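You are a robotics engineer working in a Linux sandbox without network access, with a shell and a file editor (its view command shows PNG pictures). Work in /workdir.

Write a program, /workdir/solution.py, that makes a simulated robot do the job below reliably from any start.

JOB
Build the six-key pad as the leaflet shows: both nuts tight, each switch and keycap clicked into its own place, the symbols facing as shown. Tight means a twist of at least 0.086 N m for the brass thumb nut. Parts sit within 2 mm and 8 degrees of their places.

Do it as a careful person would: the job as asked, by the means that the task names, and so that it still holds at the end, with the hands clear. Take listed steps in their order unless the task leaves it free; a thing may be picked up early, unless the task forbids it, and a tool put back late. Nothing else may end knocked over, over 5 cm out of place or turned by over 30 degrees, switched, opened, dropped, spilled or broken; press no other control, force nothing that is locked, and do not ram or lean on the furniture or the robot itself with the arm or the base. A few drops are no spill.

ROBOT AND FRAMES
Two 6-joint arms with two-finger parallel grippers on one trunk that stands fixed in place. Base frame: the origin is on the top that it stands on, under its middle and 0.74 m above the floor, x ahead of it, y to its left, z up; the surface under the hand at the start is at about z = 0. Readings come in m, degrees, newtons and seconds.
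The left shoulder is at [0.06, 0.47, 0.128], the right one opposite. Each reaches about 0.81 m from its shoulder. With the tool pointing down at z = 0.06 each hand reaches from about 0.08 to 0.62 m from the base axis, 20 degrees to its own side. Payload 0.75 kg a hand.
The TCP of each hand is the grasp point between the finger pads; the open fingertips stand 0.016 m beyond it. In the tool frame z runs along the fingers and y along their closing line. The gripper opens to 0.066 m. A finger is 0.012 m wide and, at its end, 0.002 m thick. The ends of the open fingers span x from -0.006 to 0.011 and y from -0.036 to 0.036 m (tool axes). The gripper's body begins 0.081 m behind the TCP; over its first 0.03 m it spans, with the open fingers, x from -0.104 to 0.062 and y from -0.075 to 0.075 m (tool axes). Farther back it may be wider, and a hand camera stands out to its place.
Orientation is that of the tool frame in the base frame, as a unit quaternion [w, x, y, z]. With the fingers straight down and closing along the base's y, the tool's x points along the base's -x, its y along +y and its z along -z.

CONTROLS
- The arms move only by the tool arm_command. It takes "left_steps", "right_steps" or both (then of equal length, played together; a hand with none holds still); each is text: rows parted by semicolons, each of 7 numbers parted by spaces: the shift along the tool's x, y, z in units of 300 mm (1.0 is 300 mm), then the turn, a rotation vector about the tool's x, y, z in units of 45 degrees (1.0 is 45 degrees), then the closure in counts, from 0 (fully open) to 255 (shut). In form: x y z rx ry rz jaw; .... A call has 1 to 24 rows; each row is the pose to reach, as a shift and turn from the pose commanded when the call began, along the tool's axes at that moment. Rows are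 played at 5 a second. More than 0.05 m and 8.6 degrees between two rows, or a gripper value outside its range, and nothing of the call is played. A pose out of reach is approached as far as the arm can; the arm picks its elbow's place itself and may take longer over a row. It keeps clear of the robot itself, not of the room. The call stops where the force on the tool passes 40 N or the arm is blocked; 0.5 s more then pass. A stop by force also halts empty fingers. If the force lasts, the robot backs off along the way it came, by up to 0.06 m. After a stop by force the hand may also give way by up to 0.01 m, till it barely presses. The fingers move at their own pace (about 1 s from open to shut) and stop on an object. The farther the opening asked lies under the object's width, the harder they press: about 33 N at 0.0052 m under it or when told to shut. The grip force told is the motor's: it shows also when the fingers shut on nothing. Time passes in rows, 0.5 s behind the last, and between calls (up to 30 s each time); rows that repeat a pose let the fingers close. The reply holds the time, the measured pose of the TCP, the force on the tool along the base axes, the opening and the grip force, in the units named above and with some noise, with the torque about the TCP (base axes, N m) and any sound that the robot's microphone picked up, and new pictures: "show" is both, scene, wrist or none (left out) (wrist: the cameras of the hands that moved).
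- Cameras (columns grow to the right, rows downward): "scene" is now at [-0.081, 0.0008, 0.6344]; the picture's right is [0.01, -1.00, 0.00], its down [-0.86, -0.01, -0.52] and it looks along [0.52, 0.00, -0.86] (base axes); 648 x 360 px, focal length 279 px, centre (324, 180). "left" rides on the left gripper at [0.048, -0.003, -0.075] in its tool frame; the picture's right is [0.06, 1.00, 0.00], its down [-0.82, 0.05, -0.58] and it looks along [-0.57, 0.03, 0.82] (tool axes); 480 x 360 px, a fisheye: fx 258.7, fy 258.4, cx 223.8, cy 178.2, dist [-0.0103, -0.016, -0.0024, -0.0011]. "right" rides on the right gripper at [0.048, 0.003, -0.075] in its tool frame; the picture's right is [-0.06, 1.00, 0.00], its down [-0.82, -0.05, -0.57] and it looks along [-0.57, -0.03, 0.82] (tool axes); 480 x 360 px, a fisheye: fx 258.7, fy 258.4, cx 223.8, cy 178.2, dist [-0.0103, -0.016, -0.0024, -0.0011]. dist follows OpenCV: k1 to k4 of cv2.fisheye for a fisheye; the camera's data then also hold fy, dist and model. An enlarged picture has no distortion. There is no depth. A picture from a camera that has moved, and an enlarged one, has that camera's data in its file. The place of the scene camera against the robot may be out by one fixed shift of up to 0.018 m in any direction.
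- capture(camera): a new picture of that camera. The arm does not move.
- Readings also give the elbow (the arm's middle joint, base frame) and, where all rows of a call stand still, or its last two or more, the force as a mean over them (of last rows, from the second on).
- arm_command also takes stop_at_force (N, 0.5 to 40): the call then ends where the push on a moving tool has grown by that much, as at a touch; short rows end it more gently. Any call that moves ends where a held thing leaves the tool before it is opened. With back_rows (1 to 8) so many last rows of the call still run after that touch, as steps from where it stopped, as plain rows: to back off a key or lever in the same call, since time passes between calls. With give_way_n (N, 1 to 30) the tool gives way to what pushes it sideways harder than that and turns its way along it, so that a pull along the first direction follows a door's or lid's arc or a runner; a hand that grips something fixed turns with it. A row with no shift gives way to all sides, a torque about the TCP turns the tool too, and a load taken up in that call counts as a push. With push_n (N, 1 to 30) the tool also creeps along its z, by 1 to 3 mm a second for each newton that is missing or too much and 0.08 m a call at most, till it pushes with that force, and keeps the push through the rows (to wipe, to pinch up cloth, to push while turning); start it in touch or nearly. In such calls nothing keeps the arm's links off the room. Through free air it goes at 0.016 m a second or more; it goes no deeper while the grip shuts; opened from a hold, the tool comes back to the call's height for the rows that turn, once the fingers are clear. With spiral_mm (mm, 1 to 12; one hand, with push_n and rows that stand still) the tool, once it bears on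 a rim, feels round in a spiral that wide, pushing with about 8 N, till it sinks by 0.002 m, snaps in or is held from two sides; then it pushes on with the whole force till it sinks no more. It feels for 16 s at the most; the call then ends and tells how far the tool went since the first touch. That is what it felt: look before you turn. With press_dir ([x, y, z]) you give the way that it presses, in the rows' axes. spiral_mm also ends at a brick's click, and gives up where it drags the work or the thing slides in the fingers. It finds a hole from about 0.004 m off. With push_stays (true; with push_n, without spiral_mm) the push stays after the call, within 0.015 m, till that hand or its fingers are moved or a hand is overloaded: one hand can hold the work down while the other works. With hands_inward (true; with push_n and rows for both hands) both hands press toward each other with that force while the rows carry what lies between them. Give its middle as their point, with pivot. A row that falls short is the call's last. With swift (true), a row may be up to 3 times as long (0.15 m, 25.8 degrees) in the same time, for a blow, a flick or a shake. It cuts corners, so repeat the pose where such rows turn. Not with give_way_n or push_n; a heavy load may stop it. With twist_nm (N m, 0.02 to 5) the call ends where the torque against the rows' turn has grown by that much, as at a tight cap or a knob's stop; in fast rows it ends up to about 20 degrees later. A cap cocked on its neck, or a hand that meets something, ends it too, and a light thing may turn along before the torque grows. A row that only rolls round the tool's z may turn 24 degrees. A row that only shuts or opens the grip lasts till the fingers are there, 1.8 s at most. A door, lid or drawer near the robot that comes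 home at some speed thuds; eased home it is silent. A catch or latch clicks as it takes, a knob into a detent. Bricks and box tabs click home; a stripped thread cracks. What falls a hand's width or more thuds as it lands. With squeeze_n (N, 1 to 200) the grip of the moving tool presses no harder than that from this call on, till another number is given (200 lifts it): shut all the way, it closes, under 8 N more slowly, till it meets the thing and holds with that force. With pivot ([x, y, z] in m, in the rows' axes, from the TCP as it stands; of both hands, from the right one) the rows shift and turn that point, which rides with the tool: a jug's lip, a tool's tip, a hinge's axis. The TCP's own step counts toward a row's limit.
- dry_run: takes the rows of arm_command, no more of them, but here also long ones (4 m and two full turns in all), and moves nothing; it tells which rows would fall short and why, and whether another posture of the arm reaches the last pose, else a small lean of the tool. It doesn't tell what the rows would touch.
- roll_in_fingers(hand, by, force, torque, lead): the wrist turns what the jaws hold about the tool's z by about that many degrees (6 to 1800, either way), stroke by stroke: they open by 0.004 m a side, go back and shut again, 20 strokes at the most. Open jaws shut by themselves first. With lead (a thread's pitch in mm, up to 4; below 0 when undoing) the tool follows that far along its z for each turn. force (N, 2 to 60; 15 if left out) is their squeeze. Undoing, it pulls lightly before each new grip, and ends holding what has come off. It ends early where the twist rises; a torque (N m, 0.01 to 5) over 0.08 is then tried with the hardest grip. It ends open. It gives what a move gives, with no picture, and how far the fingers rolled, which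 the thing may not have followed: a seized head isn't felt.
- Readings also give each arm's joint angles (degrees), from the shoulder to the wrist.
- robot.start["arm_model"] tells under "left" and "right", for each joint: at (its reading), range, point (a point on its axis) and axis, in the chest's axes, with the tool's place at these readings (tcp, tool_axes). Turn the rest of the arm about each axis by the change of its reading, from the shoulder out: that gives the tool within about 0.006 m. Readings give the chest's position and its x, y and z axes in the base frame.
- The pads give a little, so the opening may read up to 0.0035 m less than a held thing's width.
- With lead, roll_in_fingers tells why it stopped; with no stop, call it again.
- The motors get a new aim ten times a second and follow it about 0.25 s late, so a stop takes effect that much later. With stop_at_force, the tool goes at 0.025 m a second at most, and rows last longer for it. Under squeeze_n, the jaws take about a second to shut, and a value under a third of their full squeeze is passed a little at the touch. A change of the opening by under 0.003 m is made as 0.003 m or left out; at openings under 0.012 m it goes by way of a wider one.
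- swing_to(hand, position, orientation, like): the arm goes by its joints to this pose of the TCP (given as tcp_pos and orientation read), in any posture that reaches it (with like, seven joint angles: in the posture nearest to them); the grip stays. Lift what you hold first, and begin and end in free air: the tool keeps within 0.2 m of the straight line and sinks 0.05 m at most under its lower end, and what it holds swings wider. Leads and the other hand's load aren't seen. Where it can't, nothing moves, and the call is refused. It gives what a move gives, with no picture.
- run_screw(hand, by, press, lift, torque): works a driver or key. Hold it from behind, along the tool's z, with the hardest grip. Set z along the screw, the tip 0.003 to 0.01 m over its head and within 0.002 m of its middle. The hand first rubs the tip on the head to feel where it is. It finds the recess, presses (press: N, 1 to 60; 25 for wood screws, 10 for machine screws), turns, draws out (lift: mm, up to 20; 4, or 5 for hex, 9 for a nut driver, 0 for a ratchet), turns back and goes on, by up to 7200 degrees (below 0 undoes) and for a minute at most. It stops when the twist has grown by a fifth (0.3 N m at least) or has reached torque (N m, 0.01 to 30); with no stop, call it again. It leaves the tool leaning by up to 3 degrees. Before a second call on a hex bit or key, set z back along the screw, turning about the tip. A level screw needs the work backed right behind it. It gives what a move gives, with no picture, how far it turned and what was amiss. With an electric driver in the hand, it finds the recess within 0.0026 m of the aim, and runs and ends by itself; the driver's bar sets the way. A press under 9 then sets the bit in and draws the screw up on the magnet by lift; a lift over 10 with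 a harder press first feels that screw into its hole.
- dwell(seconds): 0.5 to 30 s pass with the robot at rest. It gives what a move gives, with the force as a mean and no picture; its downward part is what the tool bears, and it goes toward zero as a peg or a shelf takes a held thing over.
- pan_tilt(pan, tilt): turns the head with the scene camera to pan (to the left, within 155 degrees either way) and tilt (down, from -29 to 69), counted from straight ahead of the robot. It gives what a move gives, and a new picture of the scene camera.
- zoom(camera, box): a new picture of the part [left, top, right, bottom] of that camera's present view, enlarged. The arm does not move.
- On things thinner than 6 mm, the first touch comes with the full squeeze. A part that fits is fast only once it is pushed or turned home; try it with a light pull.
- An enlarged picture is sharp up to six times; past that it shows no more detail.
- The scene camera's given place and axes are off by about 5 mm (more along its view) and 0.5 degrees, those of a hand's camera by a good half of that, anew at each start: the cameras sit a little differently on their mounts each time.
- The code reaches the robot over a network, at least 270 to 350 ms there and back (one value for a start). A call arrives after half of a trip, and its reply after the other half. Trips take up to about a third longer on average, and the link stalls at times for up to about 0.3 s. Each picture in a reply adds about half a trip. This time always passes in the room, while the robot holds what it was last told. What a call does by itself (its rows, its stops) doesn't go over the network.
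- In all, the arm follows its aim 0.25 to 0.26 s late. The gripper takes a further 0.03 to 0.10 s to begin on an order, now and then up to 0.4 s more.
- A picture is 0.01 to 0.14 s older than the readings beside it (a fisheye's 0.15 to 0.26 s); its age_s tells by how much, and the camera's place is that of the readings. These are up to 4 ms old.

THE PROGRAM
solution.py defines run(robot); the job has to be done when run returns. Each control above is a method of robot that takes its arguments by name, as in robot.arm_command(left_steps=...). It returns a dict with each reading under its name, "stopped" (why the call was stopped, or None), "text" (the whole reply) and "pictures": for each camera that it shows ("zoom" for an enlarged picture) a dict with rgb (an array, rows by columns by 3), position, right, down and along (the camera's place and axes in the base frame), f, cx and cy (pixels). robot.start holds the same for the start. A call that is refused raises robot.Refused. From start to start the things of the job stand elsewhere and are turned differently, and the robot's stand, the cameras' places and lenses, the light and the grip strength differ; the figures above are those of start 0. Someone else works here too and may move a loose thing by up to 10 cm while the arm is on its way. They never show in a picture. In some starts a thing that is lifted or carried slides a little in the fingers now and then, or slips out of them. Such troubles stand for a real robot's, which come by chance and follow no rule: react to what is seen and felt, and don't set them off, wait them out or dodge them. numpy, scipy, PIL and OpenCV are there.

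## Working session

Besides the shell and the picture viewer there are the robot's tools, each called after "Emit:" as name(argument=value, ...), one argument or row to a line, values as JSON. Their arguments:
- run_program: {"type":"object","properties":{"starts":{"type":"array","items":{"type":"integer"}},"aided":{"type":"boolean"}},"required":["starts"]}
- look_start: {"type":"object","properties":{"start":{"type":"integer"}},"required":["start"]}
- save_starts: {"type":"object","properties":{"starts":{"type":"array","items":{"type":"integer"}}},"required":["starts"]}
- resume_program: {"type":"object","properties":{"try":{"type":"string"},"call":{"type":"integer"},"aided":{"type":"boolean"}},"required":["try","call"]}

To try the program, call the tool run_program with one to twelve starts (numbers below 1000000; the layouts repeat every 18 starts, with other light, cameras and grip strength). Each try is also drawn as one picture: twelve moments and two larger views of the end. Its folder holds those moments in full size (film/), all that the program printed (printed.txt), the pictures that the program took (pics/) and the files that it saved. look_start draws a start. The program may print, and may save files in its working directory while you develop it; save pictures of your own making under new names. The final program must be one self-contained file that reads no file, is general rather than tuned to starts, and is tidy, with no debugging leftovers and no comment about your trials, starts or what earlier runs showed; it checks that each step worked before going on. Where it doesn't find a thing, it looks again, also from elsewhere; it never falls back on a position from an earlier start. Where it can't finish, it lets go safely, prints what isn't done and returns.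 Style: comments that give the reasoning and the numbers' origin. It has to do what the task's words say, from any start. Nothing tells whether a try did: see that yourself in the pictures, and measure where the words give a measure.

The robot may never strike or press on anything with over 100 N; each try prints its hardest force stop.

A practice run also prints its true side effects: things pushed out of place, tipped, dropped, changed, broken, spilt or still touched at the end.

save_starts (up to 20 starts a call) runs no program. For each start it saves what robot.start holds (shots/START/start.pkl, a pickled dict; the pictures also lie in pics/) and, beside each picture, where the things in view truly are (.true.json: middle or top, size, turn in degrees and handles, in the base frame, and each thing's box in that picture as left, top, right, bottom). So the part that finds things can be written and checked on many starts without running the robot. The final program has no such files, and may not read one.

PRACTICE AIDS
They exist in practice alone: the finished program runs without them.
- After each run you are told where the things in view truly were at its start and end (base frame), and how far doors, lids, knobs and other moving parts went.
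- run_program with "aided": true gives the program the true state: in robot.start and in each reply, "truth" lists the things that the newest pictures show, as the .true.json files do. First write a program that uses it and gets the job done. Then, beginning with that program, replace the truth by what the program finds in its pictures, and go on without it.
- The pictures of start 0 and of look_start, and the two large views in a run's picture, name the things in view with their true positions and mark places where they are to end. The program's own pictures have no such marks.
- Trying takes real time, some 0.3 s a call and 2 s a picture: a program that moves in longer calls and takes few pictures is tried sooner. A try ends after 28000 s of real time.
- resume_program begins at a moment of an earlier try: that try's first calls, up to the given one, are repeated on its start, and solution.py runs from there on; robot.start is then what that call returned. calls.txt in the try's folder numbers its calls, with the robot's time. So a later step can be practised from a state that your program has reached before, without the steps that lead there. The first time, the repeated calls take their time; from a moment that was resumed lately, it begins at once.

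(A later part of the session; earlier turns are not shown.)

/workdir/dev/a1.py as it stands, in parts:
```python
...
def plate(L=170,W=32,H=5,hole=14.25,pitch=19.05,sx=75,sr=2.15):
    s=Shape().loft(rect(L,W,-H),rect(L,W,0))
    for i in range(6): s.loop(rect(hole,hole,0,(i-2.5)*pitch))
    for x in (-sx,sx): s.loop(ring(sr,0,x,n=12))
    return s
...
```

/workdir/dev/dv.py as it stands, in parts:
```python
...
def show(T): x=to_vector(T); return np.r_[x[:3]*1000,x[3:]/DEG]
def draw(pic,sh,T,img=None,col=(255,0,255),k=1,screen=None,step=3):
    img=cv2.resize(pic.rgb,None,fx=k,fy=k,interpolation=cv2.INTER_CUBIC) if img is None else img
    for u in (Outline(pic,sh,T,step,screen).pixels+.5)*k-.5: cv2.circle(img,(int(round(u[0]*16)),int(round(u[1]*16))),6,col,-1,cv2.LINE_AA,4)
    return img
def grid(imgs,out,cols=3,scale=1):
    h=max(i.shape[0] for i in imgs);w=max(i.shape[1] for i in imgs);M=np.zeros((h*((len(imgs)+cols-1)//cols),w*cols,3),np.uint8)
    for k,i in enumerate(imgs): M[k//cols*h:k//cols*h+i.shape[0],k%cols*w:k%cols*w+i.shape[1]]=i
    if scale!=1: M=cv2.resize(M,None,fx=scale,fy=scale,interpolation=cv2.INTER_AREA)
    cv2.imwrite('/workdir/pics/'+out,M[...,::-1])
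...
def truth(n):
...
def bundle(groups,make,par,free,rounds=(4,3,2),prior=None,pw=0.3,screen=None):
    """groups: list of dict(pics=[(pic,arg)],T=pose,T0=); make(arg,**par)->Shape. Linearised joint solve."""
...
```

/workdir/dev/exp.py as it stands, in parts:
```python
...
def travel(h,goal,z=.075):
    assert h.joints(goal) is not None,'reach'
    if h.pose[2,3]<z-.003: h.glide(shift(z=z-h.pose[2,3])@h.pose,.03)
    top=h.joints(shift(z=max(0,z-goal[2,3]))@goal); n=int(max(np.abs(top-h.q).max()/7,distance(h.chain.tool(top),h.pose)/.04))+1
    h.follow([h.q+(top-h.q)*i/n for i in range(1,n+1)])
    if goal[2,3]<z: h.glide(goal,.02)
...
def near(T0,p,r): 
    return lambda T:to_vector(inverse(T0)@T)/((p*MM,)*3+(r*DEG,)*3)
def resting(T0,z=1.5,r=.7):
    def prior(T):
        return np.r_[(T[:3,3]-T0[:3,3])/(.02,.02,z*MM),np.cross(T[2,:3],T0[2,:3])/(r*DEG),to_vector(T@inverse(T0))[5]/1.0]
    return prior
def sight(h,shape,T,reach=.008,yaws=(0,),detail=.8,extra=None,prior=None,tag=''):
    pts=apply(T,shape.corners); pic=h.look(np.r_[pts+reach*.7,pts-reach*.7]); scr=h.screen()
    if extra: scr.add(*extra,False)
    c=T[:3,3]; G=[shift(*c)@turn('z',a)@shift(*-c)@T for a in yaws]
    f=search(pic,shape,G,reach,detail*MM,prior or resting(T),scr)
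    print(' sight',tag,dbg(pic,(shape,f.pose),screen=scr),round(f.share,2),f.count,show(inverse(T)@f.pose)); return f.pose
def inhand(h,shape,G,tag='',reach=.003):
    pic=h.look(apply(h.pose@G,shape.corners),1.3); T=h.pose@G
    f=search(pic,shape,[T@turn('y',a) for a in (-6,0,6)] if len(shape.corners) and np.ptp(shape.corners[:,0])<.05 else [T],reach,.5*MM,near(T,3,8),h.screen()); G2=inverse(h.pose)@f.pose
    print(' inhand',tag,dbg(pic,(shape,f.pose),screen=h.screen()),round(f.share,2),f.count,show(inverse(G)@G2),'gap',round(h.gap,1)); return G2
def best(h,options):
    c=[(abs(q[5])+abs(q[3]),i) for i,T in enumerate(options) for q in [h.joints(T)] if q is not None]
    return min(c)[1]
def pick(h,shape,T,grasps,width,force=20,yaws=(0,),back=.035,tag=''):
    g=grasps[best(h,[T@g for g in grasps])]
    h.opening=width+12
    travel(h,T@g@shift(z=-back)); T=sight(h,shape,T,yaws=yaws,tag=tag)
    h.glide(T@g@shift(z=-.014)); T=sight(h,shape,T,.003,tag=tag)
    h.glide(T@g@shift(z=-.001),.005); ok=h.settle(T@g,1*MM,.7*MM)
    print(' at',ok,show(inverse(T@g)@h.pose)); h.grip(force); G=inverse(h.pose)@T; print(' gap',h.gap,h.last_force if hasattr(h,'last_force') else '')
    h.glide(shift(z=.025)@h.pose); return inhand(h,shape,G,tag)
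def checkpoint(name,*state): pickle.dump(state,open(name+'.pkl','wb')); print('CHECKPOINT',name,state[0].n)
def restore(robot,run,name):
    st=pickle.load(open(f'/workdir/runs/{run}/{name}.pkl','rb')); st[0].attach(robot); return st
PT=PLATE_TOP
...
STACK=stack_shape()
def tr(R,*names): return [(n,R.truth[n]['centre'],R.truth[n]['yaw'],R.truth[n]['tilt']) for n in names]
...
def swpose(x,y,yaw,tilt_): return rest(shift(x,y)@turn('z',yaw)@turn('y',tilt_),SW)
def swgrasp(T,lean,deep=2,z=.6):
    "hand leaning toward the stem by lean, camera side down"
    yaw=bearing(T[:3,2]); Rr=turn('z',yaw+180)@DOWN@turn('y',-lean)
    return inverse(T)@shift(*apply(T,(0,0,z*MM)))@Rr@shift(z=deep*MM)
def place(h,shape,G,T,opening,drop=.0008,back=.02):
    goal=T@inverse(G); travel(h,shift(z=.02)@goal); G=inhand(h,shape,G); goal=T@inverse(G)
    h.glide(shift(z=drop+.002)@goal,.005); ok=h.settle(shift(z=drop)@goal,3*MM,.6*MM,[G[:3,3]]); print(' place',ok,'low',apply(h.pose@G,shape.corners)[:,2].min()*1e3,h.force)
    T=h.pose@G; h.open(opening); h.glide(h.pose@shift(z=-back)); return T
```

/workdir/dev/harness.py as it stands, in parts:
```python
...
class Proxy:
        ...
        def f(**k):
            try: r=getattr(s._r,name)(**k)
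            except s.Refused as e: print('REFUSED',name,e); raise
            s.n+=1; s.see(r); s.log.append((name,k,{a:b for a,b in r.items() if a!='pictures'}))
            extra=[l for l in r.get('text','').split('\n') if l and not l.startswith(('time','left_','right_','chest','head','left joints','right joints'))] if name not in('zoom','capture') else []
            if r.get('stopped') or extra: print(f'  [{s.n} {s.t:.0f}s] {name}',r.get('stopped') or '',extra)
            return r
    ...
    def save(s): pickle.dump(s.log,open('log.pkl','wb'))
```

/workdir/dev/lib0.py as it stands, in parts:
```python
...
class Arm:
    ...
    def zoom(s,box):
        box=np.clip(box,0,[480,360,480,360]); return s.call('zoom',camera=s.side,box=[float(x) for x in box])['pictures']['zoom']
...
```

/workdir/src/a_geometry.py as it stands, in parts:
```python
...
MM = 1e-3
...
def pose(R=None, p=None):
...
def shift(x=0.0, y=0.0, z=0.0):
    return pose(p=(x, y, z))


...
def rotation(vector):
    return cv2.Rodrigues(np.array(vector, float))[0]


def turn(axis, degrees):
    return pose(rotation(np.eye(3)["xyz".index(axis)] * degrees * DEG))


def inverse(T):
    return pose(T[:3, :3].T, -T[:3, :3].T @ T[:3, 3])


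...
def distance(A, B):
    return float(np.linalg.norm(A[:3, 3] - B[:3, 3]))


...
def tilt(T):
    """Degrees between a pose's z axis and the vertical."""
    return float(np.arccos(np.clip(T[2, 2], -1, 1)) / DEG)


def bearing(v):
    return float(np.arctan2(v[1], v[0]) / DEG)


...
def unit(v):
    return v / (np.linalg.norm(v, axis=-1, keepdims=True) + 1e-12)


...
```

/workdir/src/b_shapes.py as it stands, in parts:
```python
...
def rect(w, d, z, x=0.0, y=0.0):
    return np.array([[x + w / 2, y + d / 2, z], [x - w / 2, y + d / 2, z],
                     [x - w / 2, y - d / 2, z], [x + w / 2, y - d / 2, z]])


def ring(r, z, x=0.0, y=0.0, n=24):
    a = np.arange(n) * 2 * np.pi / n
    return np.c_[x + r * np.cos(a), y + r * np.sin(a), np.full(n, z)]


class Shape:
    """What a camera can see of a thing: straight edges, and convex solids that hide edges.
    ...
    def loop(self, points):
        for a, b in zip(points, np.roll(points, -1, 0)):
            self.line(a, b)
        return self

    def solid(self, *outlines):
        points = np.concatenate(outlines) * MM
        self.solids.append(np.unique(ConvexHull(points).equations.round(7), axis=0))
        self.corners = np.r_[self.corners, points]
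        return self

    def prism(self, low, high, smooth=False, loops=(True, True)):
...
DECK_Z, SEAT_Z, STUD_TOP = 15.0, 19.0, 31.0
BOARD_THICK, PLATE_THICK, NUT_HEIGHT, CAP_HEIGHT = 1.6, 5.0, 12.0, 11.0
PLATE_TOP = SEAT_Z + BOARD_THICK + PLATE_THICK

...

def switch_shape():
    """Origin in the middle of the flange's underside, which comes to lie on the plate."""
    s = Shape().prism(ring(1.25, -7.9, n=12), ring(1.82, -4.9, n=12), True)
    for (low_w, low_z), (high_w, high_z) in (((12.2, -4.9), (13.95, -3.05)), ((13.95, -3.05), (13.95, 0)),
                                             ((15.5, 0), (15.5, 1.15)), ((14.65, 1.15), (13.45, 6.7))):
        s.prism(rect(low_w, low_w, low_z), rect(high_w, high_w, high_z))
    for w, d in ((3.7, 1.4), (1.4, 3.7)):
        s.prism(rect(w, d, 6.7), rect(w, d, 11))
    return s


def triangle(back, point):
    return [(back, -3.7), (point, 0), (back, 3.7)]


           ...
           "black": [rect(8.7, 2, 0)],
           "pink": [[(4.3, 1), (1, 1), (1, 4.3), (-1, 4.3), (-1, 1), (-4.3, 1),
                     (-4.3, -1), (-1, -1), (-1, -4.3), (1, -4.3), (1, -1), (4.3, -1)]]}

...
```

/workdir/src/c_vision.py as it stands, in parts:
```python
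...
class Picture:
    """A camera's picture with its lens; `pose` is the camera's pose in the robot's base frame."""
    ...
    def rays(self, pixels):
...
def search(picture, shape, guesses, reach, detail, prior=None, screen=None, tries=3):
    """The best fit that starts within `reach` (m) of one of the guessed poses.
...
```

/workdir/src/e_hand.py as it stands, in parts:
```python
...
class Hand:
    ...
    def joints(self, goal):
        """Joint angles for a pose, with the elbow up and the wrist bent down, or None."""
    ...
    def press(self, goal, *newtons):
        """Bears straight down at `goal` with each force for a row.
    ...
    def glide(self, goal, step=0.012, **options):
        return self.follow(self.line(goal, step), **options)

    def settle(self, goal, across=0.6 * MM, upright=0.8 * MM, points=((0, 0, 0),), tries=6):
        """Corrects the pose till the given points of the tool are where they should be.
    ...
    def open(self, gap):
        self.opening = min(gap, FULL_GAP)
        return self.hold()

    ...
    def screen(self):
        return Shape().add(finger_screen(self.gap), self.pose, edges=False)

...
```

View /workdir/pics/t.png

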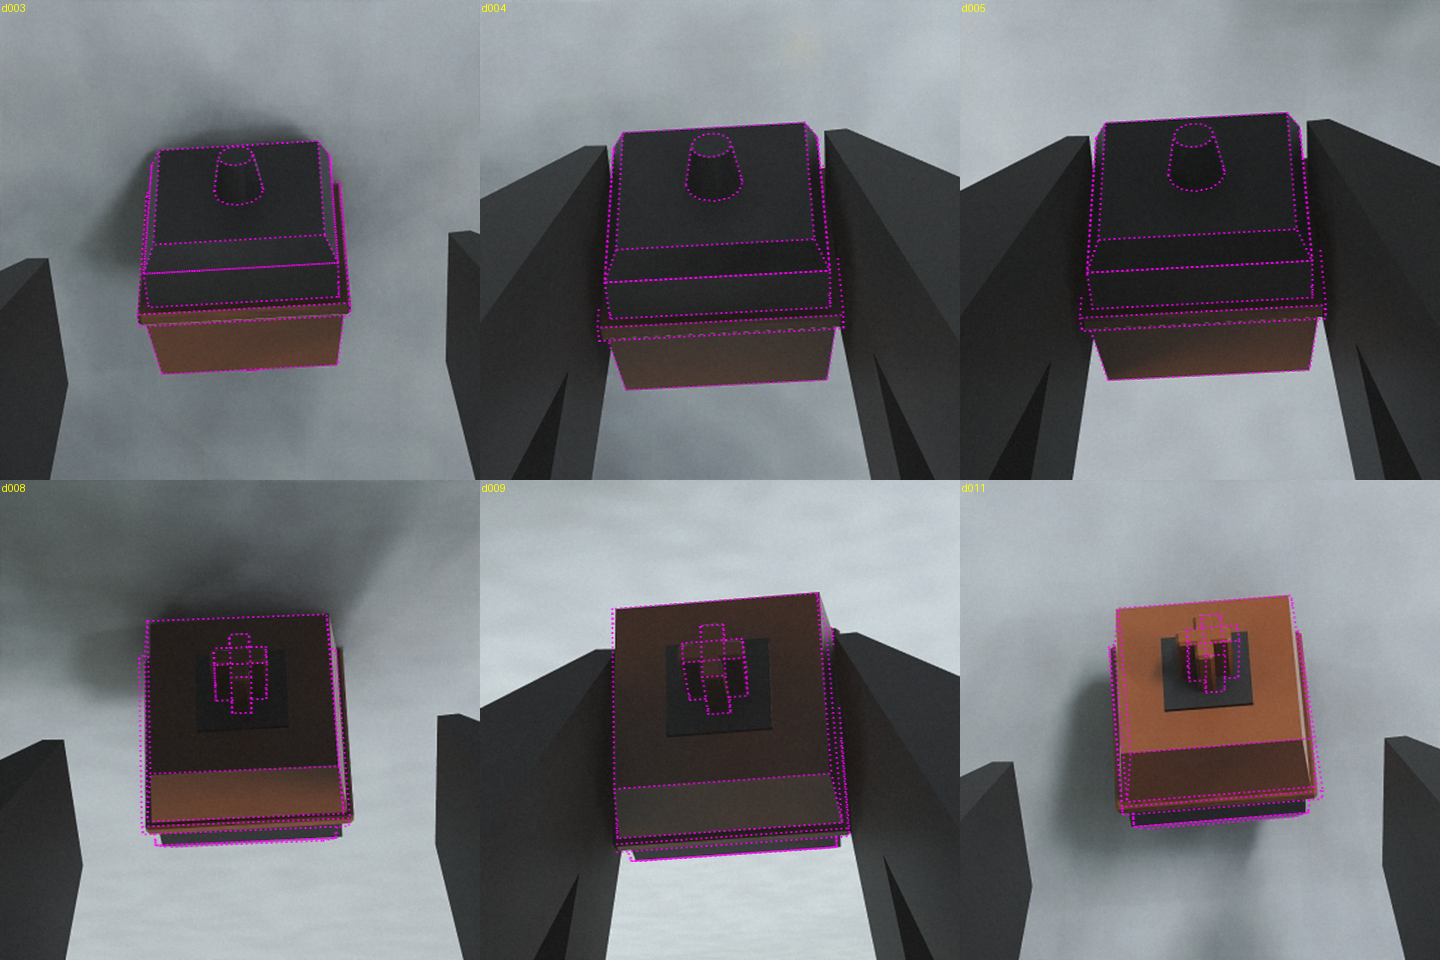

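```bash
cd /workdir
python3 - <<'EOF'
p='/workdir/src/b_shapes.py'; s=open(p).read()
a=s.index('def switch_shape'); b=s.index('def triangle')
s=s[:a]+'''def plus(long, short, z):
    a, b = long / 2, short / 2
    return np.array([(x * c - y * s, x * s + y * c, z) for c, s in ((1, 0), (0, 1), (-1, 0), (0, -1))
                     for x, y in ((a, -b), (a, b), (b, b))])


def switch_shape(well=6.6,wz=6.7,top=13.45,tz=6.7,mid=14.65,fw=15.5,fz=1.15,sl=3.7,sw=1.4,sz=11,cw=13.95,cz=-3.05,bw=12.2,bz=-4.9):
    """Origin in the middle of the flange's underside, which comes to lie on the plate."""
    s = Shape().prism(ring(1.25, -7.9, n=12), ring(1.82, bz, n=12), True, (False, False))
    s.prism(rect(bw, bw, bz), rect(cw, cw, cz), loops=(True, False))
    s.prism(rect(cw, cw, cz), rect(cw, cw, 0), loops=(False, False))
    s.prism(rect(fw, fw, 0), rect(fw, fw, fz))
    s.prism(rect(mid, mid, fz), rect(top, top, tz), loops=(False, True))
    s.loop(rect(well, well, wz)).loop(plus(sl, sw, sz))
    return s.solid(rect(sl, sw, tz), rect(sl, sw, sz)).solid(rect(sw, sl, tz), rect(sw, sl, sz))


'''+s[b:]
s=s.replace('''[[(4.3, 1), (1, 1), (1, 4.3), (-1, 4.3), (-1, 1), (-4.3, 1),
                     (-4.3, -1), (-1, -1), (-1, -4.3), (1, -4.3), (1, -1), (4.3, -1)]]}''','''[plus(8.6, 2, 0)]}''')
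open(p,'w').write(s)
EOF
cat > dev/c3.py <<'EOF'
from exp import *
from PIL import Image
def load(f):
    d=json.load(open(f[:-4]+'.json')); d['rgb']=np.array(Image.open(f).convert('RGB')); return Picture(d)
fs=sorted(glob.glob('/workdir/runs/024_start105/pics/*zoom.png'))
print(json.load(open(fs[0][:-4]+'.json')))
init={1:(.179,-.024,49,101),2:(.179,-.024,49,101),5:(.402,-.404,-148,101),6:(.402,-.404,-148,101),7:(.402,-.404,-148,101),10:(.401,-.402,-148,32)}
groups=[]
for i,a in init.items():
    pic=load(fs[i]); T=swpose(*a); c=pic.pose[:3,3]+pic.pose[:3,2]*np.linalg.norm(T[:3,3]-pic.pose[:3,3]); T[:3,3]=c
    G=[shift(*(pic.pose[:3,2]*d*MM))@T@turn('x',b)@turn('z',e) for d in(-8,-4,0,4,8) for b in(-5,0,5) for e in(-5,0,5)]
    t=time.time(); f=search(pic,SW,G,.008,.4*MM,tries=12); print(i,round(f.share,2),f.count,show(inverse(T)@f.pose),time.time()-t)
    groups.append(dict(pics=[(pic,0)],T=f.pose))
par=bundle(groups,lambda a,**k:switch_shape(**k),dict(well=6.6,wz=6.7,mid=14.65,top=13.45,sl=3.7,sw=1.4,sz=11,tz=6.7,fz=1.15),['well','wz','top','mid','sl','sw','sz','tz','fz'],rounds=(5,3,2))
grid([draw(g['pics'][0][0],switch_shape(**par),g['T'],step=8) for g in groups],'t.png',3)
EOF
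cd dev && python3 c3.py
```

```text
{'position': [0.2606, -0.0309, 0.1626], 'right': [-0.9987, 0.037, -0.0349], 'down': [0.0114, 0.8322, 0.5544], 'along': [0.0496, 0.5532, -0.8315], 'f': 341.3, 'cx': 269.9, 'cy': 341.7, 'age_s': 0.183}
1 0.41 58 [ 0.54  0.16 -1.22 -5.29 -0.83 -6.16] 0.16833782196044922
2 0.14 46 [ 0.29 10.81 -5.86  0.06 -0.24 -1.91] 0.3206052780151367
5 0.27 352 [13.41  3.62  2.19 -2.91  4.02  5.21] 0.5062501430511475
6 0.19 173 [ 0.76 -6.43 -7.22 -1.22 -1.9   4.61] 0.3850362300872803
7 0.15 62 [ 1.69 -8.13 10.2   0.61 -0.23 -2.07] 0.25477004051208496
10 0.33 211 [-4.3  -2.77 -2.84  9.08  6.62  5.22] 0.5396957397460938
{'well': (6.72, 0.96), 'wz': (7.01, 3.24), 'top': (13.43, 0.22), 'mid': (14.91, 0.29), 'sl': (3.67, 3.33), 'sw': (1.26, 3.33), 'sz': (10.79, 3.33), 'tz': (5.89, 0.85), 'fz': (1.33, 0.11)} share [0.07 0.18 0.24 0.45]
```

View /workdir/pics/t.png

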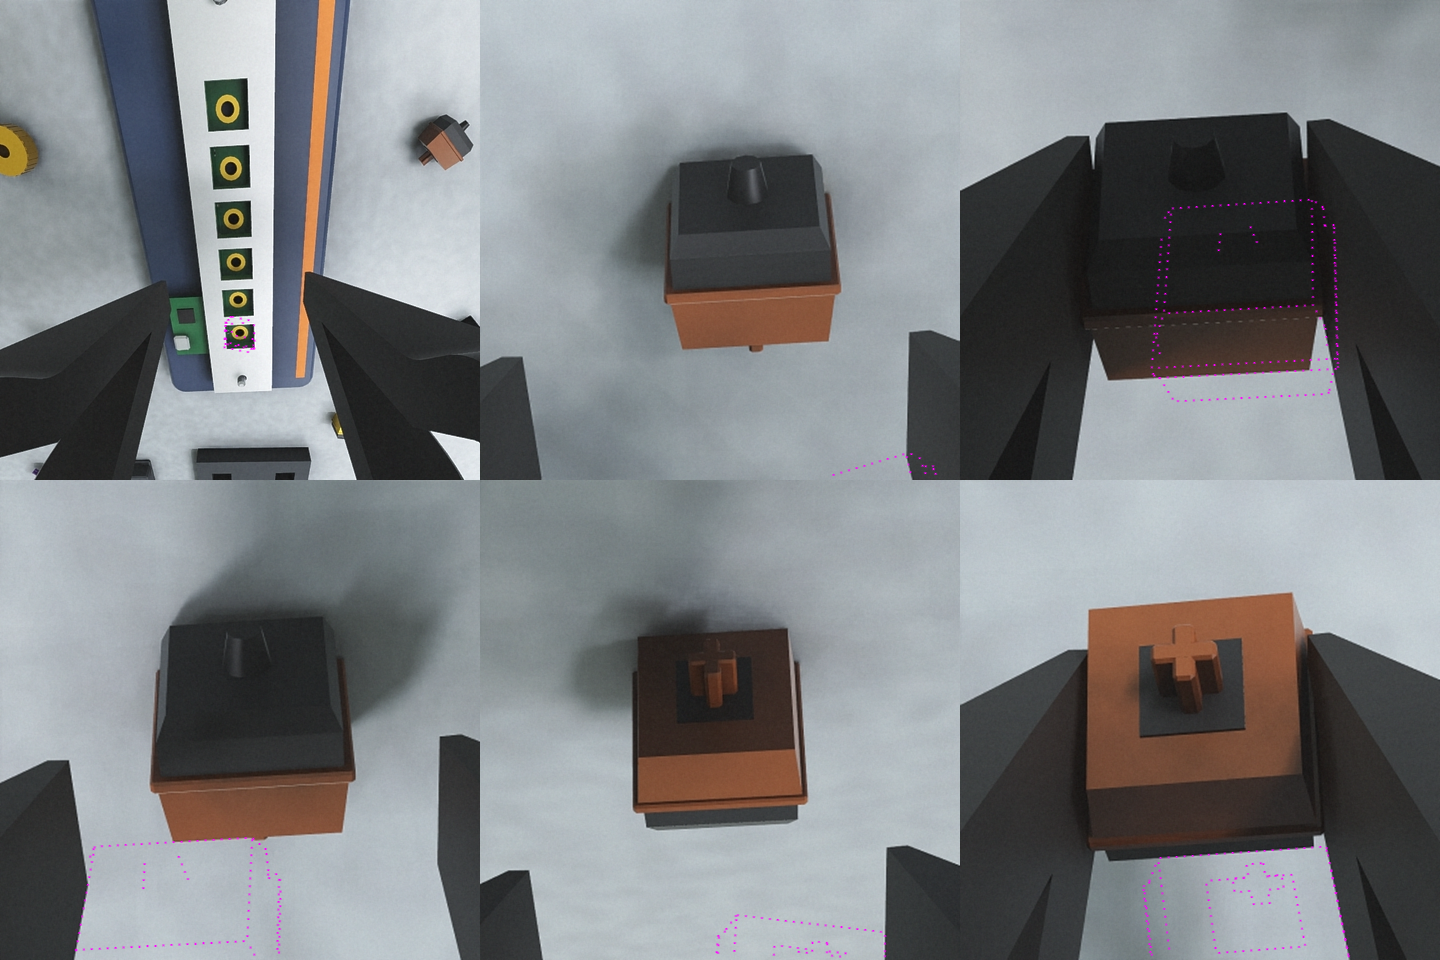

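```bash
cd /workdir/dev && python3 - <<'EOF'
s=open('c3.py').read()
s=s.replace("pic=load(fs[i]);","pic=load(fs[i+1]);").replace("pic.pose[:3,2]*np.linalg.norm","(ray:=pic.pose[:3,:3]@pic.rays([240,240])[0])*np.linalg.norm").replace("pic.pose[:3,2]*d*MM","ray*d*MM").replace("print(json.load(open(fs[0][:-4]+'.json')))","")
s=s.replace("T=swpose(*a);","T=swpose(*a);") 
open('c3.py','w').write(s)
EOF
python3 c3.py
```

```text
1 0.92 302 [ 3.78  2.41  2.75  1.15 -1.12 -1.74] 0.4424920082092285
2 0.9 386 [ 3.16 -0.11  2.82  0.88 -1.19 -1.65] 0.500293493270874
5 0.84 349 [ 0.75  0.86  0.29  0.04 -0.34  2.12] 0.4820880889892578
6 0.82 388 [ 0.41  0.37 -3.23  0.14 -0.63  0.05] 0.4328117370605469
7 0.74 498 [-0.19 -0.37 -2.52 -0.66 -1.52 -0.29] 0.5651674270629883
10 0.8 449 [ 1.25 -0.67 -2.25  2.89 -0.81  1.6 ] 0.531369686126709
{'well': (6.69, 0.03), 'wz': (6.61, 0.03), 'top': (13.46, 0.02), 'mid': (14.53, 0.03), 'sl': (4.01, 0.06), 'sw': (1.35, 0.04), 'sz': (10.78, 0.03), 'tz': (6.63, 0.02), 'fz': (1.17, 0.01)} share [0.78 0.81 0.86 0.91]
```

View /workdir/pics/t.png

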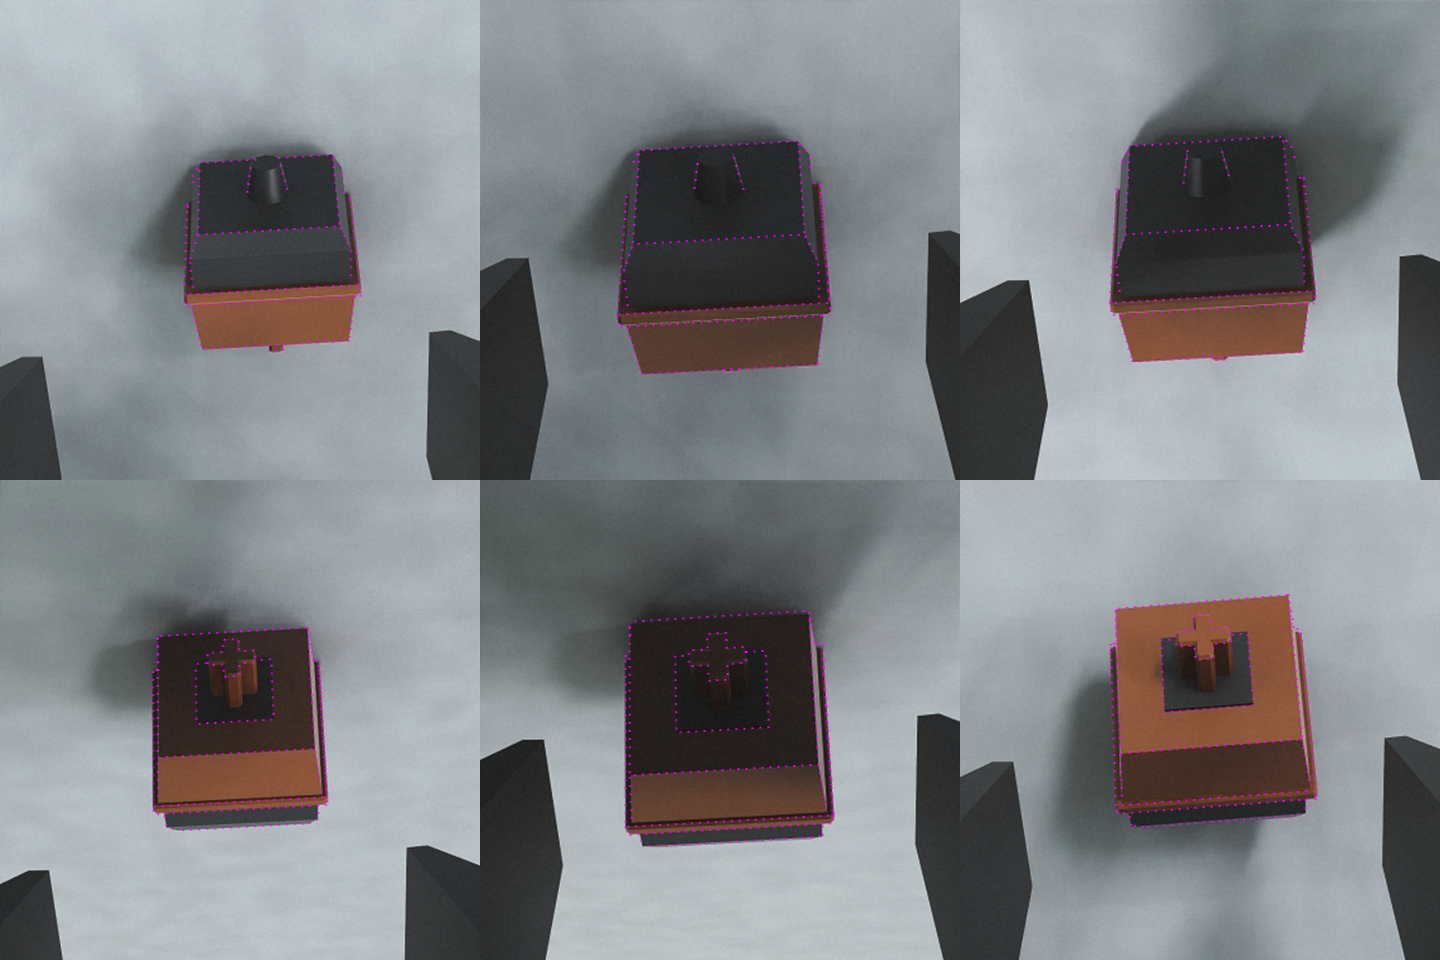

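```bash
cd /workdir && python3 - <<'EOF'
p='/workdir/src/b_shapes.py'; s=open(p).read()
a=s.index('def switch_shape'); b=s.index('def triangle')
s=s[:a]+'''def switch_shape():
    """Origin in the middle of the flange's underside, which comes to lie on the plate."""
    s = Shape().prism(ring(1.25, -7.9, n=12), ring(1.82, -4.9, n=12), True, (False, False))
    s.prism(rect(12.2, 12.2, -4.9), rect(13.95, 13.95, -3.05), loops=(True, False))
    s.prism(rect(13.95, 13.95, -3.05), rect(13.95, 13.95, 0), loops=(False, False))
    s.prism(rect(15.5, 15.5, 0), rect(15.5, 15.5, 1.17))
    s.prism(rect(14.55, 14.55, 1.17), rect(13.46, 13.46, HOUSING_TOP), loops=(False, True))
    s.loop(rect(6.7, 6.7, HOUSING_TOP)).loop(plus(4, 1.35, STEM_TOP))
    for w, d in ((4, 1.35), (1.35, 4)):
        s.solid(rect(w, d, HOUSING_TOP), rect(w, d, STEM_TOP))
    return s


'''+s[b:]
s=s.replace("PLATE_TOP = SEAT_Z","HOUSING_TOP, STEM_TOP = 6.65, 10.8\nPLATE_TOP = SEAT_Z")
open(p,'w').write(s)
EOF
cd dev && cat > c4.py <<'EOF'
from exp import *
R,H,pads=pickle.load(open('/workdir/runs/016_start105/plate.pkl','rb')); h=H['right']
for r in(.25,.35,.45,.52):
  for az in(0,45,90,120,150):
    spot=h.shoulder[:2]+r*np.array([np.cos(.5),np.sin(.5)]); out=bearing(spot-h.shoulder[:2]); row=[]
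    for lean in(42,-27,32):
        T=swpose(*spot,out+180+az,101); q=h.joints(T@swgrasp(T,lean)); row.append(None if q is None else np.round(q).astype(int).tolist())
    print(r,az,*row)
EOF
python3 c4.py
```

```text
0.25 0 None [29, 15, 119, -2, 73, 3] None
0.25 45 [-4, -4, 156, 68, 44, -135] [42, 12, 124, -18, 68, -21] [5, -9, 153, 53, 37, -113]
0.25 90 [0, 10, 134, 37, 65, -144] [51, 3, 137, -33, 55, -44] [5, 5, 136, 32, 58, -135]
0.25 120 [8, 18, 122, 23, 77, -153] [53, -5, 147, -44, 43, -62] [12, 11, 126, 20, 69, -148]
0.25 150 [18, 22, 113, 10, 85, -164] [46, -13, 156, -51, 26, -89] [20, 16, 119, 9, 76, -162]
0.35 0 None [29, 29, 94, -2, 84, 3] None
0.35 45 [8, 8, 138, 70, 40, -125] [39, 26, 100, -18, 77, -26] [13, 6, 134, 51, 35, -102]
0.35 90 [7, 22, 114, 39, 69, -134] [45, 17, 116, -33, 59, -53] [12, 18, 115, 32, 62, -126]
0.35 120 [13, 31, 98, 25, 85, -145] [45, 9, 127, -42, 43, -72] [16, 25, 103, 21, 76, -141]
0.35 150 [21, 37, 87, 12, 96, -160] [40, 3, 137, -46, 25, -99] [22, 30, 94, 9, 86, -159]
0.45 0 None [29, 48, 59, -2, 100, 3] None
0.45 45 [13, 20, 117, 63, 39, -110] [37, 43, 69, -18, 90, -32] [17, 20, 112, 43, 38, -88]
0.45 90 [12, 36, 89, 39, 75, -123] [42, 31, 91, -31, 67, -62] [15, 32, 90, 31, 69, -117]
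0.45 120 [16, 47, 67, 27, 97, -135] [41, 23, 105, -38, 49, -83] [18, 41, 74, 21, 87, -134]
0.45 150 [22, 58, 46, 14, 115, -153] [37, 17, 115, -36, 30, -113] [23, 48, 60, 10, 101, -154]
0.52 0 None None [29, 24, 105, -3, 19, 3]
0.52 45 [16, 30, 100, 56, 42, -98] [36, 63, 30, -20, 108, -38] [19, 30, 95, 37, 43, -79]
0.52 90 [14, 48, 65, 38, 82, -114] [40, 44, 68, -30, 76, -68] [17, 44, 67, 29, 78, -109]
0.52 120 None [40, 34, 86, -34, 55, -90] [20, 58, 40, 22, 102, -126]
0.52 150 None [36, 27, 97, -30, 36, -121] None
```

```bash
cd /workdir && python3 - <<'EOF'
p='/workdir/dev/exp.py'; s=open(p).read()
s=s.replace("""    f=search(pic,shape,G,reach,detail*MM,prior or resting(T),scr)
""","""    f=search(pic,shape,G,reach,detail*MM,prior or resting(T),scr); f=polish(pic,shape,f,prior or resting(T),scr)
""").replace("near(T,3,8),h.screen()); G2","near(T,3,8),h.screen()); f=polish(pic,shape,f,near(T,3,8),h.screen()); G2")
s=s.replace("def sight(","""def polish(pic,shape,f,prior,scr):
    T=f.pose; px=distance(pic.pose,T)/pic.focal[0]; ray=unit(T[:3,3]-pic.pose[:3,3]); size=np.linalg.norm(shape.corners,axis=1).max(); a=4*px/size
    G=[T]+[shift(*ray*s*a*distance(pic.pose,T))@T for s in(-1,1)]+[T@pose(rotation(ax*s*a)) for ax in np.eye(3) for s in(-1,1)]
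    g=search(pic,shape,G,16*px,2.5*px,prior,scr,4)
    if g.share>f.share+.05: print('   polish',round(f.share,2),round(g.share,2))
    return max(f,g,key=lambda f:f.share)
def sight(""")
open(p,'w').write(s)
EOF
cat > solution.py <<'EOF'
import sys; sys.path.insert(0,'/workdir/dev')
from exp import *
def run(robot):
    R,H,pad,T=restore(robot,'024_start105','staged'); h=H['right']; name='brown key switch'
    spot=np.array([.44,-.38]); out=bearing(spot-h.shoulder[:2])+80
    g=swgrasp(T,0); G=pick(h,SW,T,[g],15.5,15,tag='lying')
    T=place(h,SW,G,swpose(*spot,out+180,101),26); T=sight(h,SW,T,.003); print(tr(R,name))
    G=pick(h,SW,T,[swgrasp(T,42)],15.5,15,tag='tilted'); print(h.q)
    T=place(h,SW,G,swpose(*spot,out+180,32),26); print(h.q); T=sight(h,SW,T,.004,prior=near(T,3,10)); print(tr(R,name),tilt(T))
    checkpoint('propped',R,H,pad,T)
    G=pick(h,SW,T,[shift(z=2.5*MM)@DOWN@turn('z',180)],14,25,tag='top')
    print(show(G)); checkpoint('held',R,H,pad,G)
    rels=[shift(KEY_X[3]*MM,0,PT*MM)@turn('z',a) for a in(0,180)]; rel=rels[best(h,[pad@r@inverse(G) for r in rels])]
    at=lambda z:shift(z=z*MM)@pad@rel@inverse(G); err=lambda:show(inverse(pad@rel)@h.pose@G)
    travel(h,at(30),.085); G=inhand(h,SW,G); pad=sight(h,STACK,pad,.003,extra=(SW,h.pose@G),prior=resting(pad,1,.2),tag='pad')
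    h.glide(at(9),.008); pad=sight(h,STACK,pad,.002,extra=(SW,h.pose@G),prior=resting(pad,1,.2),tag='pad')
    print(h.settle(at(6.5),.5*MM,1*MM,[G[:3,3]],8),err()); checkpoint('overhole',R,H,pad,G,rel)
    h.glide(at(2),.002); print(err(),h.force); G=inhand(h,SW,G); print(err())
    for F in(5,10,15,20,25):
        h.press(at(0),F-2,F); print(F,err(),h.force,h.gap); G=inhand(h,SW,G); print(err())
    h.press(h.pose,10,0); h.open(24); h.glide(shift(z=.03)@h.pose); sight(h,SW,pad@rel,.003,prior=near(pad@rel,3,3),extra=(STACK,pad)); print(tr(R,name))
    checkpoint('inserted',R,H,pad)
    R.save()
EOF
```

```text
(no output)
```

Emit:
resume_program(
  try="024_start105",
  call=131,
  aided=true,
)

```text
start 105: the program ran to its end; ended at 314 s after 88 calls; force stops 0; side effects: none; picture: runs/025_start105/film.png
truly, at the start (base frame, m): keypad base middle [0.265, 0.011, 0.016], turned -88.0 degrees; keypad circuit board middle [0.36, 0.226, 0.016], turned -91.0 degrees; switch plate middle [0.348, -0.218, 0.017], turned -89.0 degrees; brass thumb nut middle [0.435, -0.025, 0.006], turned 0.0 degrees; brass thumb nut middle [0.355, -0.023, 0.006], turned 155.0 degrees; red key switch middle [0.169, 0.346, 0.008], turned -101.0 degrees; yellow key switch middle [0.19, 0.146, 0.008], turned -99.0 degrees; blue key switch middle [0.341, 0.387, 0.008], turned 75.0 degrees; brown key switch middle [0.179, -0.024, 0.008], turned 49.0 degrees; green key switch middle [0.371, 0.08, 0.008], turned 54.0 degrees; purple key switch middle [0.416, 0.201, 0.008], turned -38.0 degrees; white keycap middle [0.225, -0.154, 0.006], turned 2.0 degrees; teal keycap middle [0.17, -0.273, 0.006], turned -116.0 degrees; grey keycap middle [0.207, -0.227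, 0.006], turned -130.0 degrees; orange keycap middle [0.388, -0.095, 0.006], turned -50.0 degrees; black keycap middle [0.132, 0.075, 0.006], turned 134.0 degrees
truly, at the end (base frame, m): keypad base middle [0.265, 0.01, 0.016], turned -88.0 degrees; keypad circuit board middle [0.273, 0.011, 0.021], turned -88.0 degrees; switch plate middle [0.264, 0.01, 0.023], turned -88.0 degrees; brass thumb nut middle [0.435, -0.025, 0.006], turned 0.0 degrees; brass thumb nut middle [0.355, -0.023, 0.006], turned 155.0 degrees; red key switch middle [0.169, 0.346, 0.008], turned -101.0 degrees; yellow key switch middle [0.19, 0.146, 0.008], turned -99.0 degrees; blue key switch middle [0.341, 0.387, 0.008], turned 75.0 degrees; brown key switch middle [0.264, 0.0, 0.027], turned 92.0 degrees; green key switch middle [0.371, 0.08, 0.008], turned 54.0 degrees; purple key switch middle [0.416, 0.201, 0.008], turned -38.0 degrees; white keycap middle [0.225, -0.154, 0.006], turned 2.0 degrees; teal keycap middle [0.17, -0.273, 0.006], turned -116.0 degrees; grey keycap middle [0.207, -0.227, 0.006], turned -130.0 degrees; orange keycap middle [0.388, -0.095, 0.006], turned -50.0 degrees; black keycap middle [0.132, 0.075, 0.006], turned 134.0 degrees
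.41  0.03]
[('brown key switch', [0.441, -0.385, 0.008], -87.0, 101)]
 sight tilted 6 0.83 410 [ 0.29  0.42 -0.83 -0.1   0.04 -0.28]
 sight tilted 7 0.83 500 [-0.1  -0.19  0.57 -0.22 -0.34 -0.1 ]
 at True [-0.33 -0.88 -0.49  0.02  0.1  -0.15]
 gap 14.8 
 inhand tilted 8 0.78 457 [-0.51  0.59 -0.39  0.44  0.27 -0.9 ] gap 14.8
[  -6.69   21.18  108.54   41.54   67.5  -122.32]
 inhand  9 0.81 455 [-0.07 -0.01  0.08  0.02  0.    0.08] gap 14.8
 place True low 0.7362331104549604 [ 0.5 -0.2  2.4]
[ 29.22  23.57 100.23 -29.08  70.92 -51.07]
 sight  10 0.93 464 [ 1.27  0.42  0.43 -2.7   0.53  3.44]
[('brown key switch', [0.443, -0.383, 0.009], 98.0, 32)] 32.52950779434949
CHECKPOINT propped 179
 sight top 11 0.87 392 [-1.58  0.22 -0.91  0.05 -0.07 -0.04]
 sight top 12 0.78 473 [ 0.64 -0.08  0.57 -0.12 -0.23  0.04]
 at True [ 0.93  0.17  0.12 -0.07  0.18  0.08]
 gap 13.1 
   polish 0.6 0.7
 inhand top 13 0.7 356 [-0.91 -0.4  -0.29  1.04 -0.91 -0.37] gap 13.1
[  -1.66   -0.24    2.35 -178.66   -0.09    0.74]
CHECKPOINT held 191
 inhand  14 0.72 351 [-0.16 -0.01 -0.19  0.02  0.59  0.01] gap 13.1
 sight pad 15 0.99 326 [ 0.19  0.07 -0.11  0.03  0.01  0.01]
 sight pad 16 0.98 338 [ 0.12  0.05 -0.02  0.02 -0.   -0.02]
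True [-0.25 -0.07  5.65 -0.04 -0.12  0.01]
CHECKPOINT overhole 203
[-0.28 -0.01  2.02  0.22  0.11 -0.03] [-1.2 -2.1  0.8]
 inhand  17 0.7 318 [-0.23  0.02 -0.37 -0.15  0.44  0.03] gap 13.1
[ 0.22 -0.12  1.27 -0.14  0.55 -0.06]
5 [-0.59 -0.27  0.95  0.14  0.46  0.  ] [-1.6 -2.7  6.7] 13.1
 inhand  18 0.72 315 [-0.05 -0.01 -0.13 -0.1  -0.1   0.07] gap 13.1
[ 0.35 -0.36  0.45 -0.1   0.22  0.09]
  [208 302s] arm_command  ['heard: snap']
10 [-0.75 -0.03 -0.47 -0.05  0.12  0.09] [ 0.3 -1.5  9.1] 13.1
 inhand  19 0.67 340 [-0.06 -0.06  0.09 -1.37  0.27 -0.06] gap 13.1
[ 0.14 -0.33 -0.67 -1.44  0.22  0.12]
15 [-0.76 -0.08 -0.54 -0.15 -0.02  0.11] [ 2.8  7.3 16. ] 13.1
 inhand  20 0.71 346 [ 0.04 -0.01  0.26 -0.73  0.28  0.  ] gap 13.1
[ 0.26  0.06 -0.6  -0.9   0.22  0.16]
20 [-0.62 -0.02 -0.74 -0.32  0.14  0.19] [ 1.2  4.  16.4] 13.299999999999999
 inhand  21 0.73 346 [-0.07 -0.03  0.49 -0.91  0.06 -0.12] gap 13.3
[ 0.14 -0.28 -0.4  -1.31  0.12  0.12]
25 [-0.51  0.02 -0.35 -0.35 -0.1   0.14] [ 1.9  4.7 22.4] 13.299999999999999
 inhand  22 0.73 345 [ 0.02 -0.    0.12  0.02  0.18  0.13] gap 13.3
[ 0.18 -0.01 -0.56 -0.35 -0.02  0.25]
 sight  23 0.84 410 [ 0.42 -0.15  0.05 -1.14 -0.39  0.15]
[('brown key switch', [0.264, 0.0, 0.027], 92.0, 0)]
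CHECKPOINT inserted 219
```

```bash
cd /workdir
cat > solution.py <<'EOF'
import sys; sys.path.insert(0,'/workdir/dev')
from exp import *
def run(robot):
    R,H,pad=restore(robot,'025_start105','inserted'); h=H['right']; name='white keycap'; C=CAPS['white']
    t=R.truth[name]; T=shift(*t['centre'][:2])@turn('z',t['yaw'])
    G=pick(h,C,T,[turn('z',a)@shift(z=3*MM)@DOWN for a in(0,180)],18,25,tag='cap')
    print(show(G)); rel=shift(KEY_X[3]*MM,0,PT*MM); S=Shape().add(STACK).add(SW,rel)
    at=lambda z:shift(z=z*MM)@pad@rel@inverse(G); err=lambda:show(inverse(pad@rel)@h.pose@G)
    travel(h,at(35),.085); G=inhand(h,C,G); pad=sight(h,S,pad,.003,extra=(C,h.pose@G),prior=resting(pad,1,.2),tag='pad')
    h.glide(at(16),.008); pad=sight(h,S,pad,.002,extra=(C,h.pose@G),prior=resting(pad,1,.2),tag='pad')
    print(h.settle(at(12.5),.5*MM,1*MM,[G[:3,3]],8),err()); checkpoint('overstem',R,H,pad,G,rel)
    for z in(9,7,5):
        h.glide(at(z),.002); print(z,err(),h.force)
    G=inhand(h,C,G); print(err())
    for F in(5,10,15,20,25):
        p=inverse(pad@rel)@h.pose@G; h.press(at(p[2,3]/MM),F-2,F); print(F,err(),h.force,h.gap); G=inhand(h,C,G); print(err())
    h.press(h.pose,10,0); h.open(28); T=h.pose@G; h.glide(shift(z=.03)@h.pose); T=sight(h,C,T,.003,prior=near(T,3,3),extra=(STACK,pad)); print(show(inverse(pad@rel)@T),tr(R,name))
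    R.save()
EOF
```

```text
(no output)
```

Emit:
resume_program(
  try="025_start105",
  call=219,
  aided=true,
)

```text
start 105: the program ran to its end; ended at 363 s after 40 calls; force stops 0; side effects: none; picture: runs/026_start105/film.png
truly, at the start (base frame, m): keypad base middle [0.265, 0.011, 0.016], turned -88.0 degrees; keypad circuit board middle [0.36, 0.226, 0.016], turned -91.0 degrees; switch plate middle [0.348, -0.218, 0.017], turned -89.0 degrees; brass thumb nut middle [0.435, -0.025, 0.006], turned 0.0 degrees; brass thumb nut middle [0.355, -0.023, 0.006], turned 155.0 degrees; red key switch middle [0.169, 0.346, 0.008], turned -101.0 degrees; yellow key switch middle [0.19, 0.146, 0.008], turned -99.0 degrees; blue key switch middle [0.341, 0.387, 0.008], turned 75.0 degrees; brown key switch middle [0.179, -0.024, 0.008], turned 49.0 degrees; green key switch middle [0.371, 0.08, 0.008], turned 54.0 degrees; purple key switch middle [0.416, 0.201, 0.008], turned -38.0 degrees; white keycap middle [0.225, -0.154, 0.006], turned 2.0 degrees; teal keycap middle [0.17, -0.273, 0.006], turned -116.0 degrees; grey keycap middle [0.207, -0.227, 0.006], turned -130.0 degrees; orange keycap middle [0.388, -0.095, 0.006], turned -50.0 degrees; black keycap middle [0.132, 0.075, 0.006], turned 134.0 degrees
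truly, at the end (base frame, m): keypad base middle [0.265, 0.011, 0.016], turned -88.0 degrees; keypad circuit board middle [0.273, 0.011, 0.021], turned -88.0 degrees; switch plate middle [0.264, 0.01, 0.023], turned -88.0 degrees; brass thumb nut middle [0.435, -0.025, 0.006], turned 0.0 degrees; brass thumb nut middle [0.355, -0.023, 0.006], turned 155.0 degrees; red key switch middle [0.169, 0.346, 0.008], turned -101.0 degrees; yellow key switch middle [0.19, 0.146, 0.008], turned -99.0 degrees; blue key switch middle [0.341, 0.387, 0.008], turned 75.0 degrees; brown key switch middle [0.265, 0.0, 0.03], turned 92.0 degrees; green key switch middle [0.371, 0.08, 0.008], turned 54.0 degrees; purple key switch middle [0.416, 0.201, 0.008], turned -38.0 degrees; white keycap middle [0.269, 0.0, 0.039], turned -88.0 degrees; teal keycap middle [0.17, -0.273, 0.006], turned -116.0 degrees; grey keycap middle [0.207, -0.227, 0.006], turned -130.0 degrees; orange keycap middle [0.388, -0.095, 0.006], turned -50.0 degrees; black keycap middle [0.132, 0.075, 0.006], turned 134.0 degrees
 sight cap 1 0.79 382 [-1.77  1.54  0.95 -0.05 -0.13 -0.44]
 sight cap 2 0.8 448 [ 0.05 -0.09 -0.13  0.36 -0.07  0.1 ]
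 at True [ 0.67 -0.66  0.11  0.02  0.19 -0.04]
 gap 16.2 
 inhand cap 3 0.79 413 [ 0.1   0.23  0.63 -0.01 -0.02  0.22] gap 16.2
[   0.38   -0.16    2.21   -0.29 -179.86   -0.12]
 inhand  4 0.81 413 [-0.02  0.02  0.1  -0.02  0.02  0.02] gap 16.2
 sight pad 5 0.9 462 [ 0.27  0.55  0.73 -0.08  0.02 -0.03]
 sight pad 6 0.94 440 [ 0.04 -0.12  0.22 -0.07  0.02 -0.01]
True [ 0.34  0.15 12.23  0.07 -0.23  0.11]
CHECKPOINT overstem 241
9 [-0.92  0.56 11.57  0.18  0.33  0.09] [-0.1 -0.2  6.5]
7 [-1.26  0.99 11.38  0.19  0.49  0.01] [-0.6 -0.7  9.3]
5 [-1.29  1.07 11.39  0.12  0.58  0.  ] [-1.5 -2.1 11.2]
 inhand  7 0.79 414 [-0.01 -0.01  0.02 -0.03 -0.02 -0.04] gap 16.2
[-1.3   2.   11.24  0.22  0.43 -0.04]
5 [-0.92  0.75 11.48  0.15  0.31  0.05] [-1.1 -1.4  6.5] 16.2
 inhand  8 0.8 414 [ 0.    0.01 -0.    0.04 -0.   -0.01] gap 16.2
[-0.67  1.51 11.39  0.3   0.22  0.03]
10 [-0.82  0.86 11.38  0.19  0.3   0.04] [ 1.9  3.6 11.6] 16.2
 inhand  9 0.8 416 [-0.01 -0.02  0.01 -0.11 -0.01 -0.02] gap 16.2
[-0.82  1.7  11.38  0.2   0.24 -0.01]
15 [-0.92  0.95 11.19  0.09  0.29 -0.06] [ 2.1  5.4 16.7] 16.299999999999997
 inhand  10 0.79 412 [ 0.01  0.08  0.08  0.79 -0.02  0.01] gap 16.3
[-0.88  1.78 11.23  1.    0.26 -0.01]
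20 [-0.98  1.   11.34  0.48  0.38  0.03] [ 0.5  1.4 16. ] 16.299999999999997
 inhand  11 0.79 412 [-0.    0.    0.02  0.   -0.02  0.  ] gap 16.3
[-0.89  2.05 11.24  0.6   0.2   0.04]
25 [-0.38  1.39  8.55  0.31  0.05 -0.05] [ 0.3 -0.2 16.8] 16.5
 inhand  12 0.77 430 [-0.24 -0.09  1.52 -3.04  0.12  0.11] gap 16.5
[-0.19  2.02 10.14 -2.67 -0.01  0.04]
   polish 0.27 0.38
 sight  13 0.38 400 [-1.11  4.57 -0.04 -0.24 -0.02  0.02]
[-1.49  5.83  9.6  -2.98 -0.01  0.08] [('white keycap', [0.269, 0.0, 0.039], -88.0, 31)]
```

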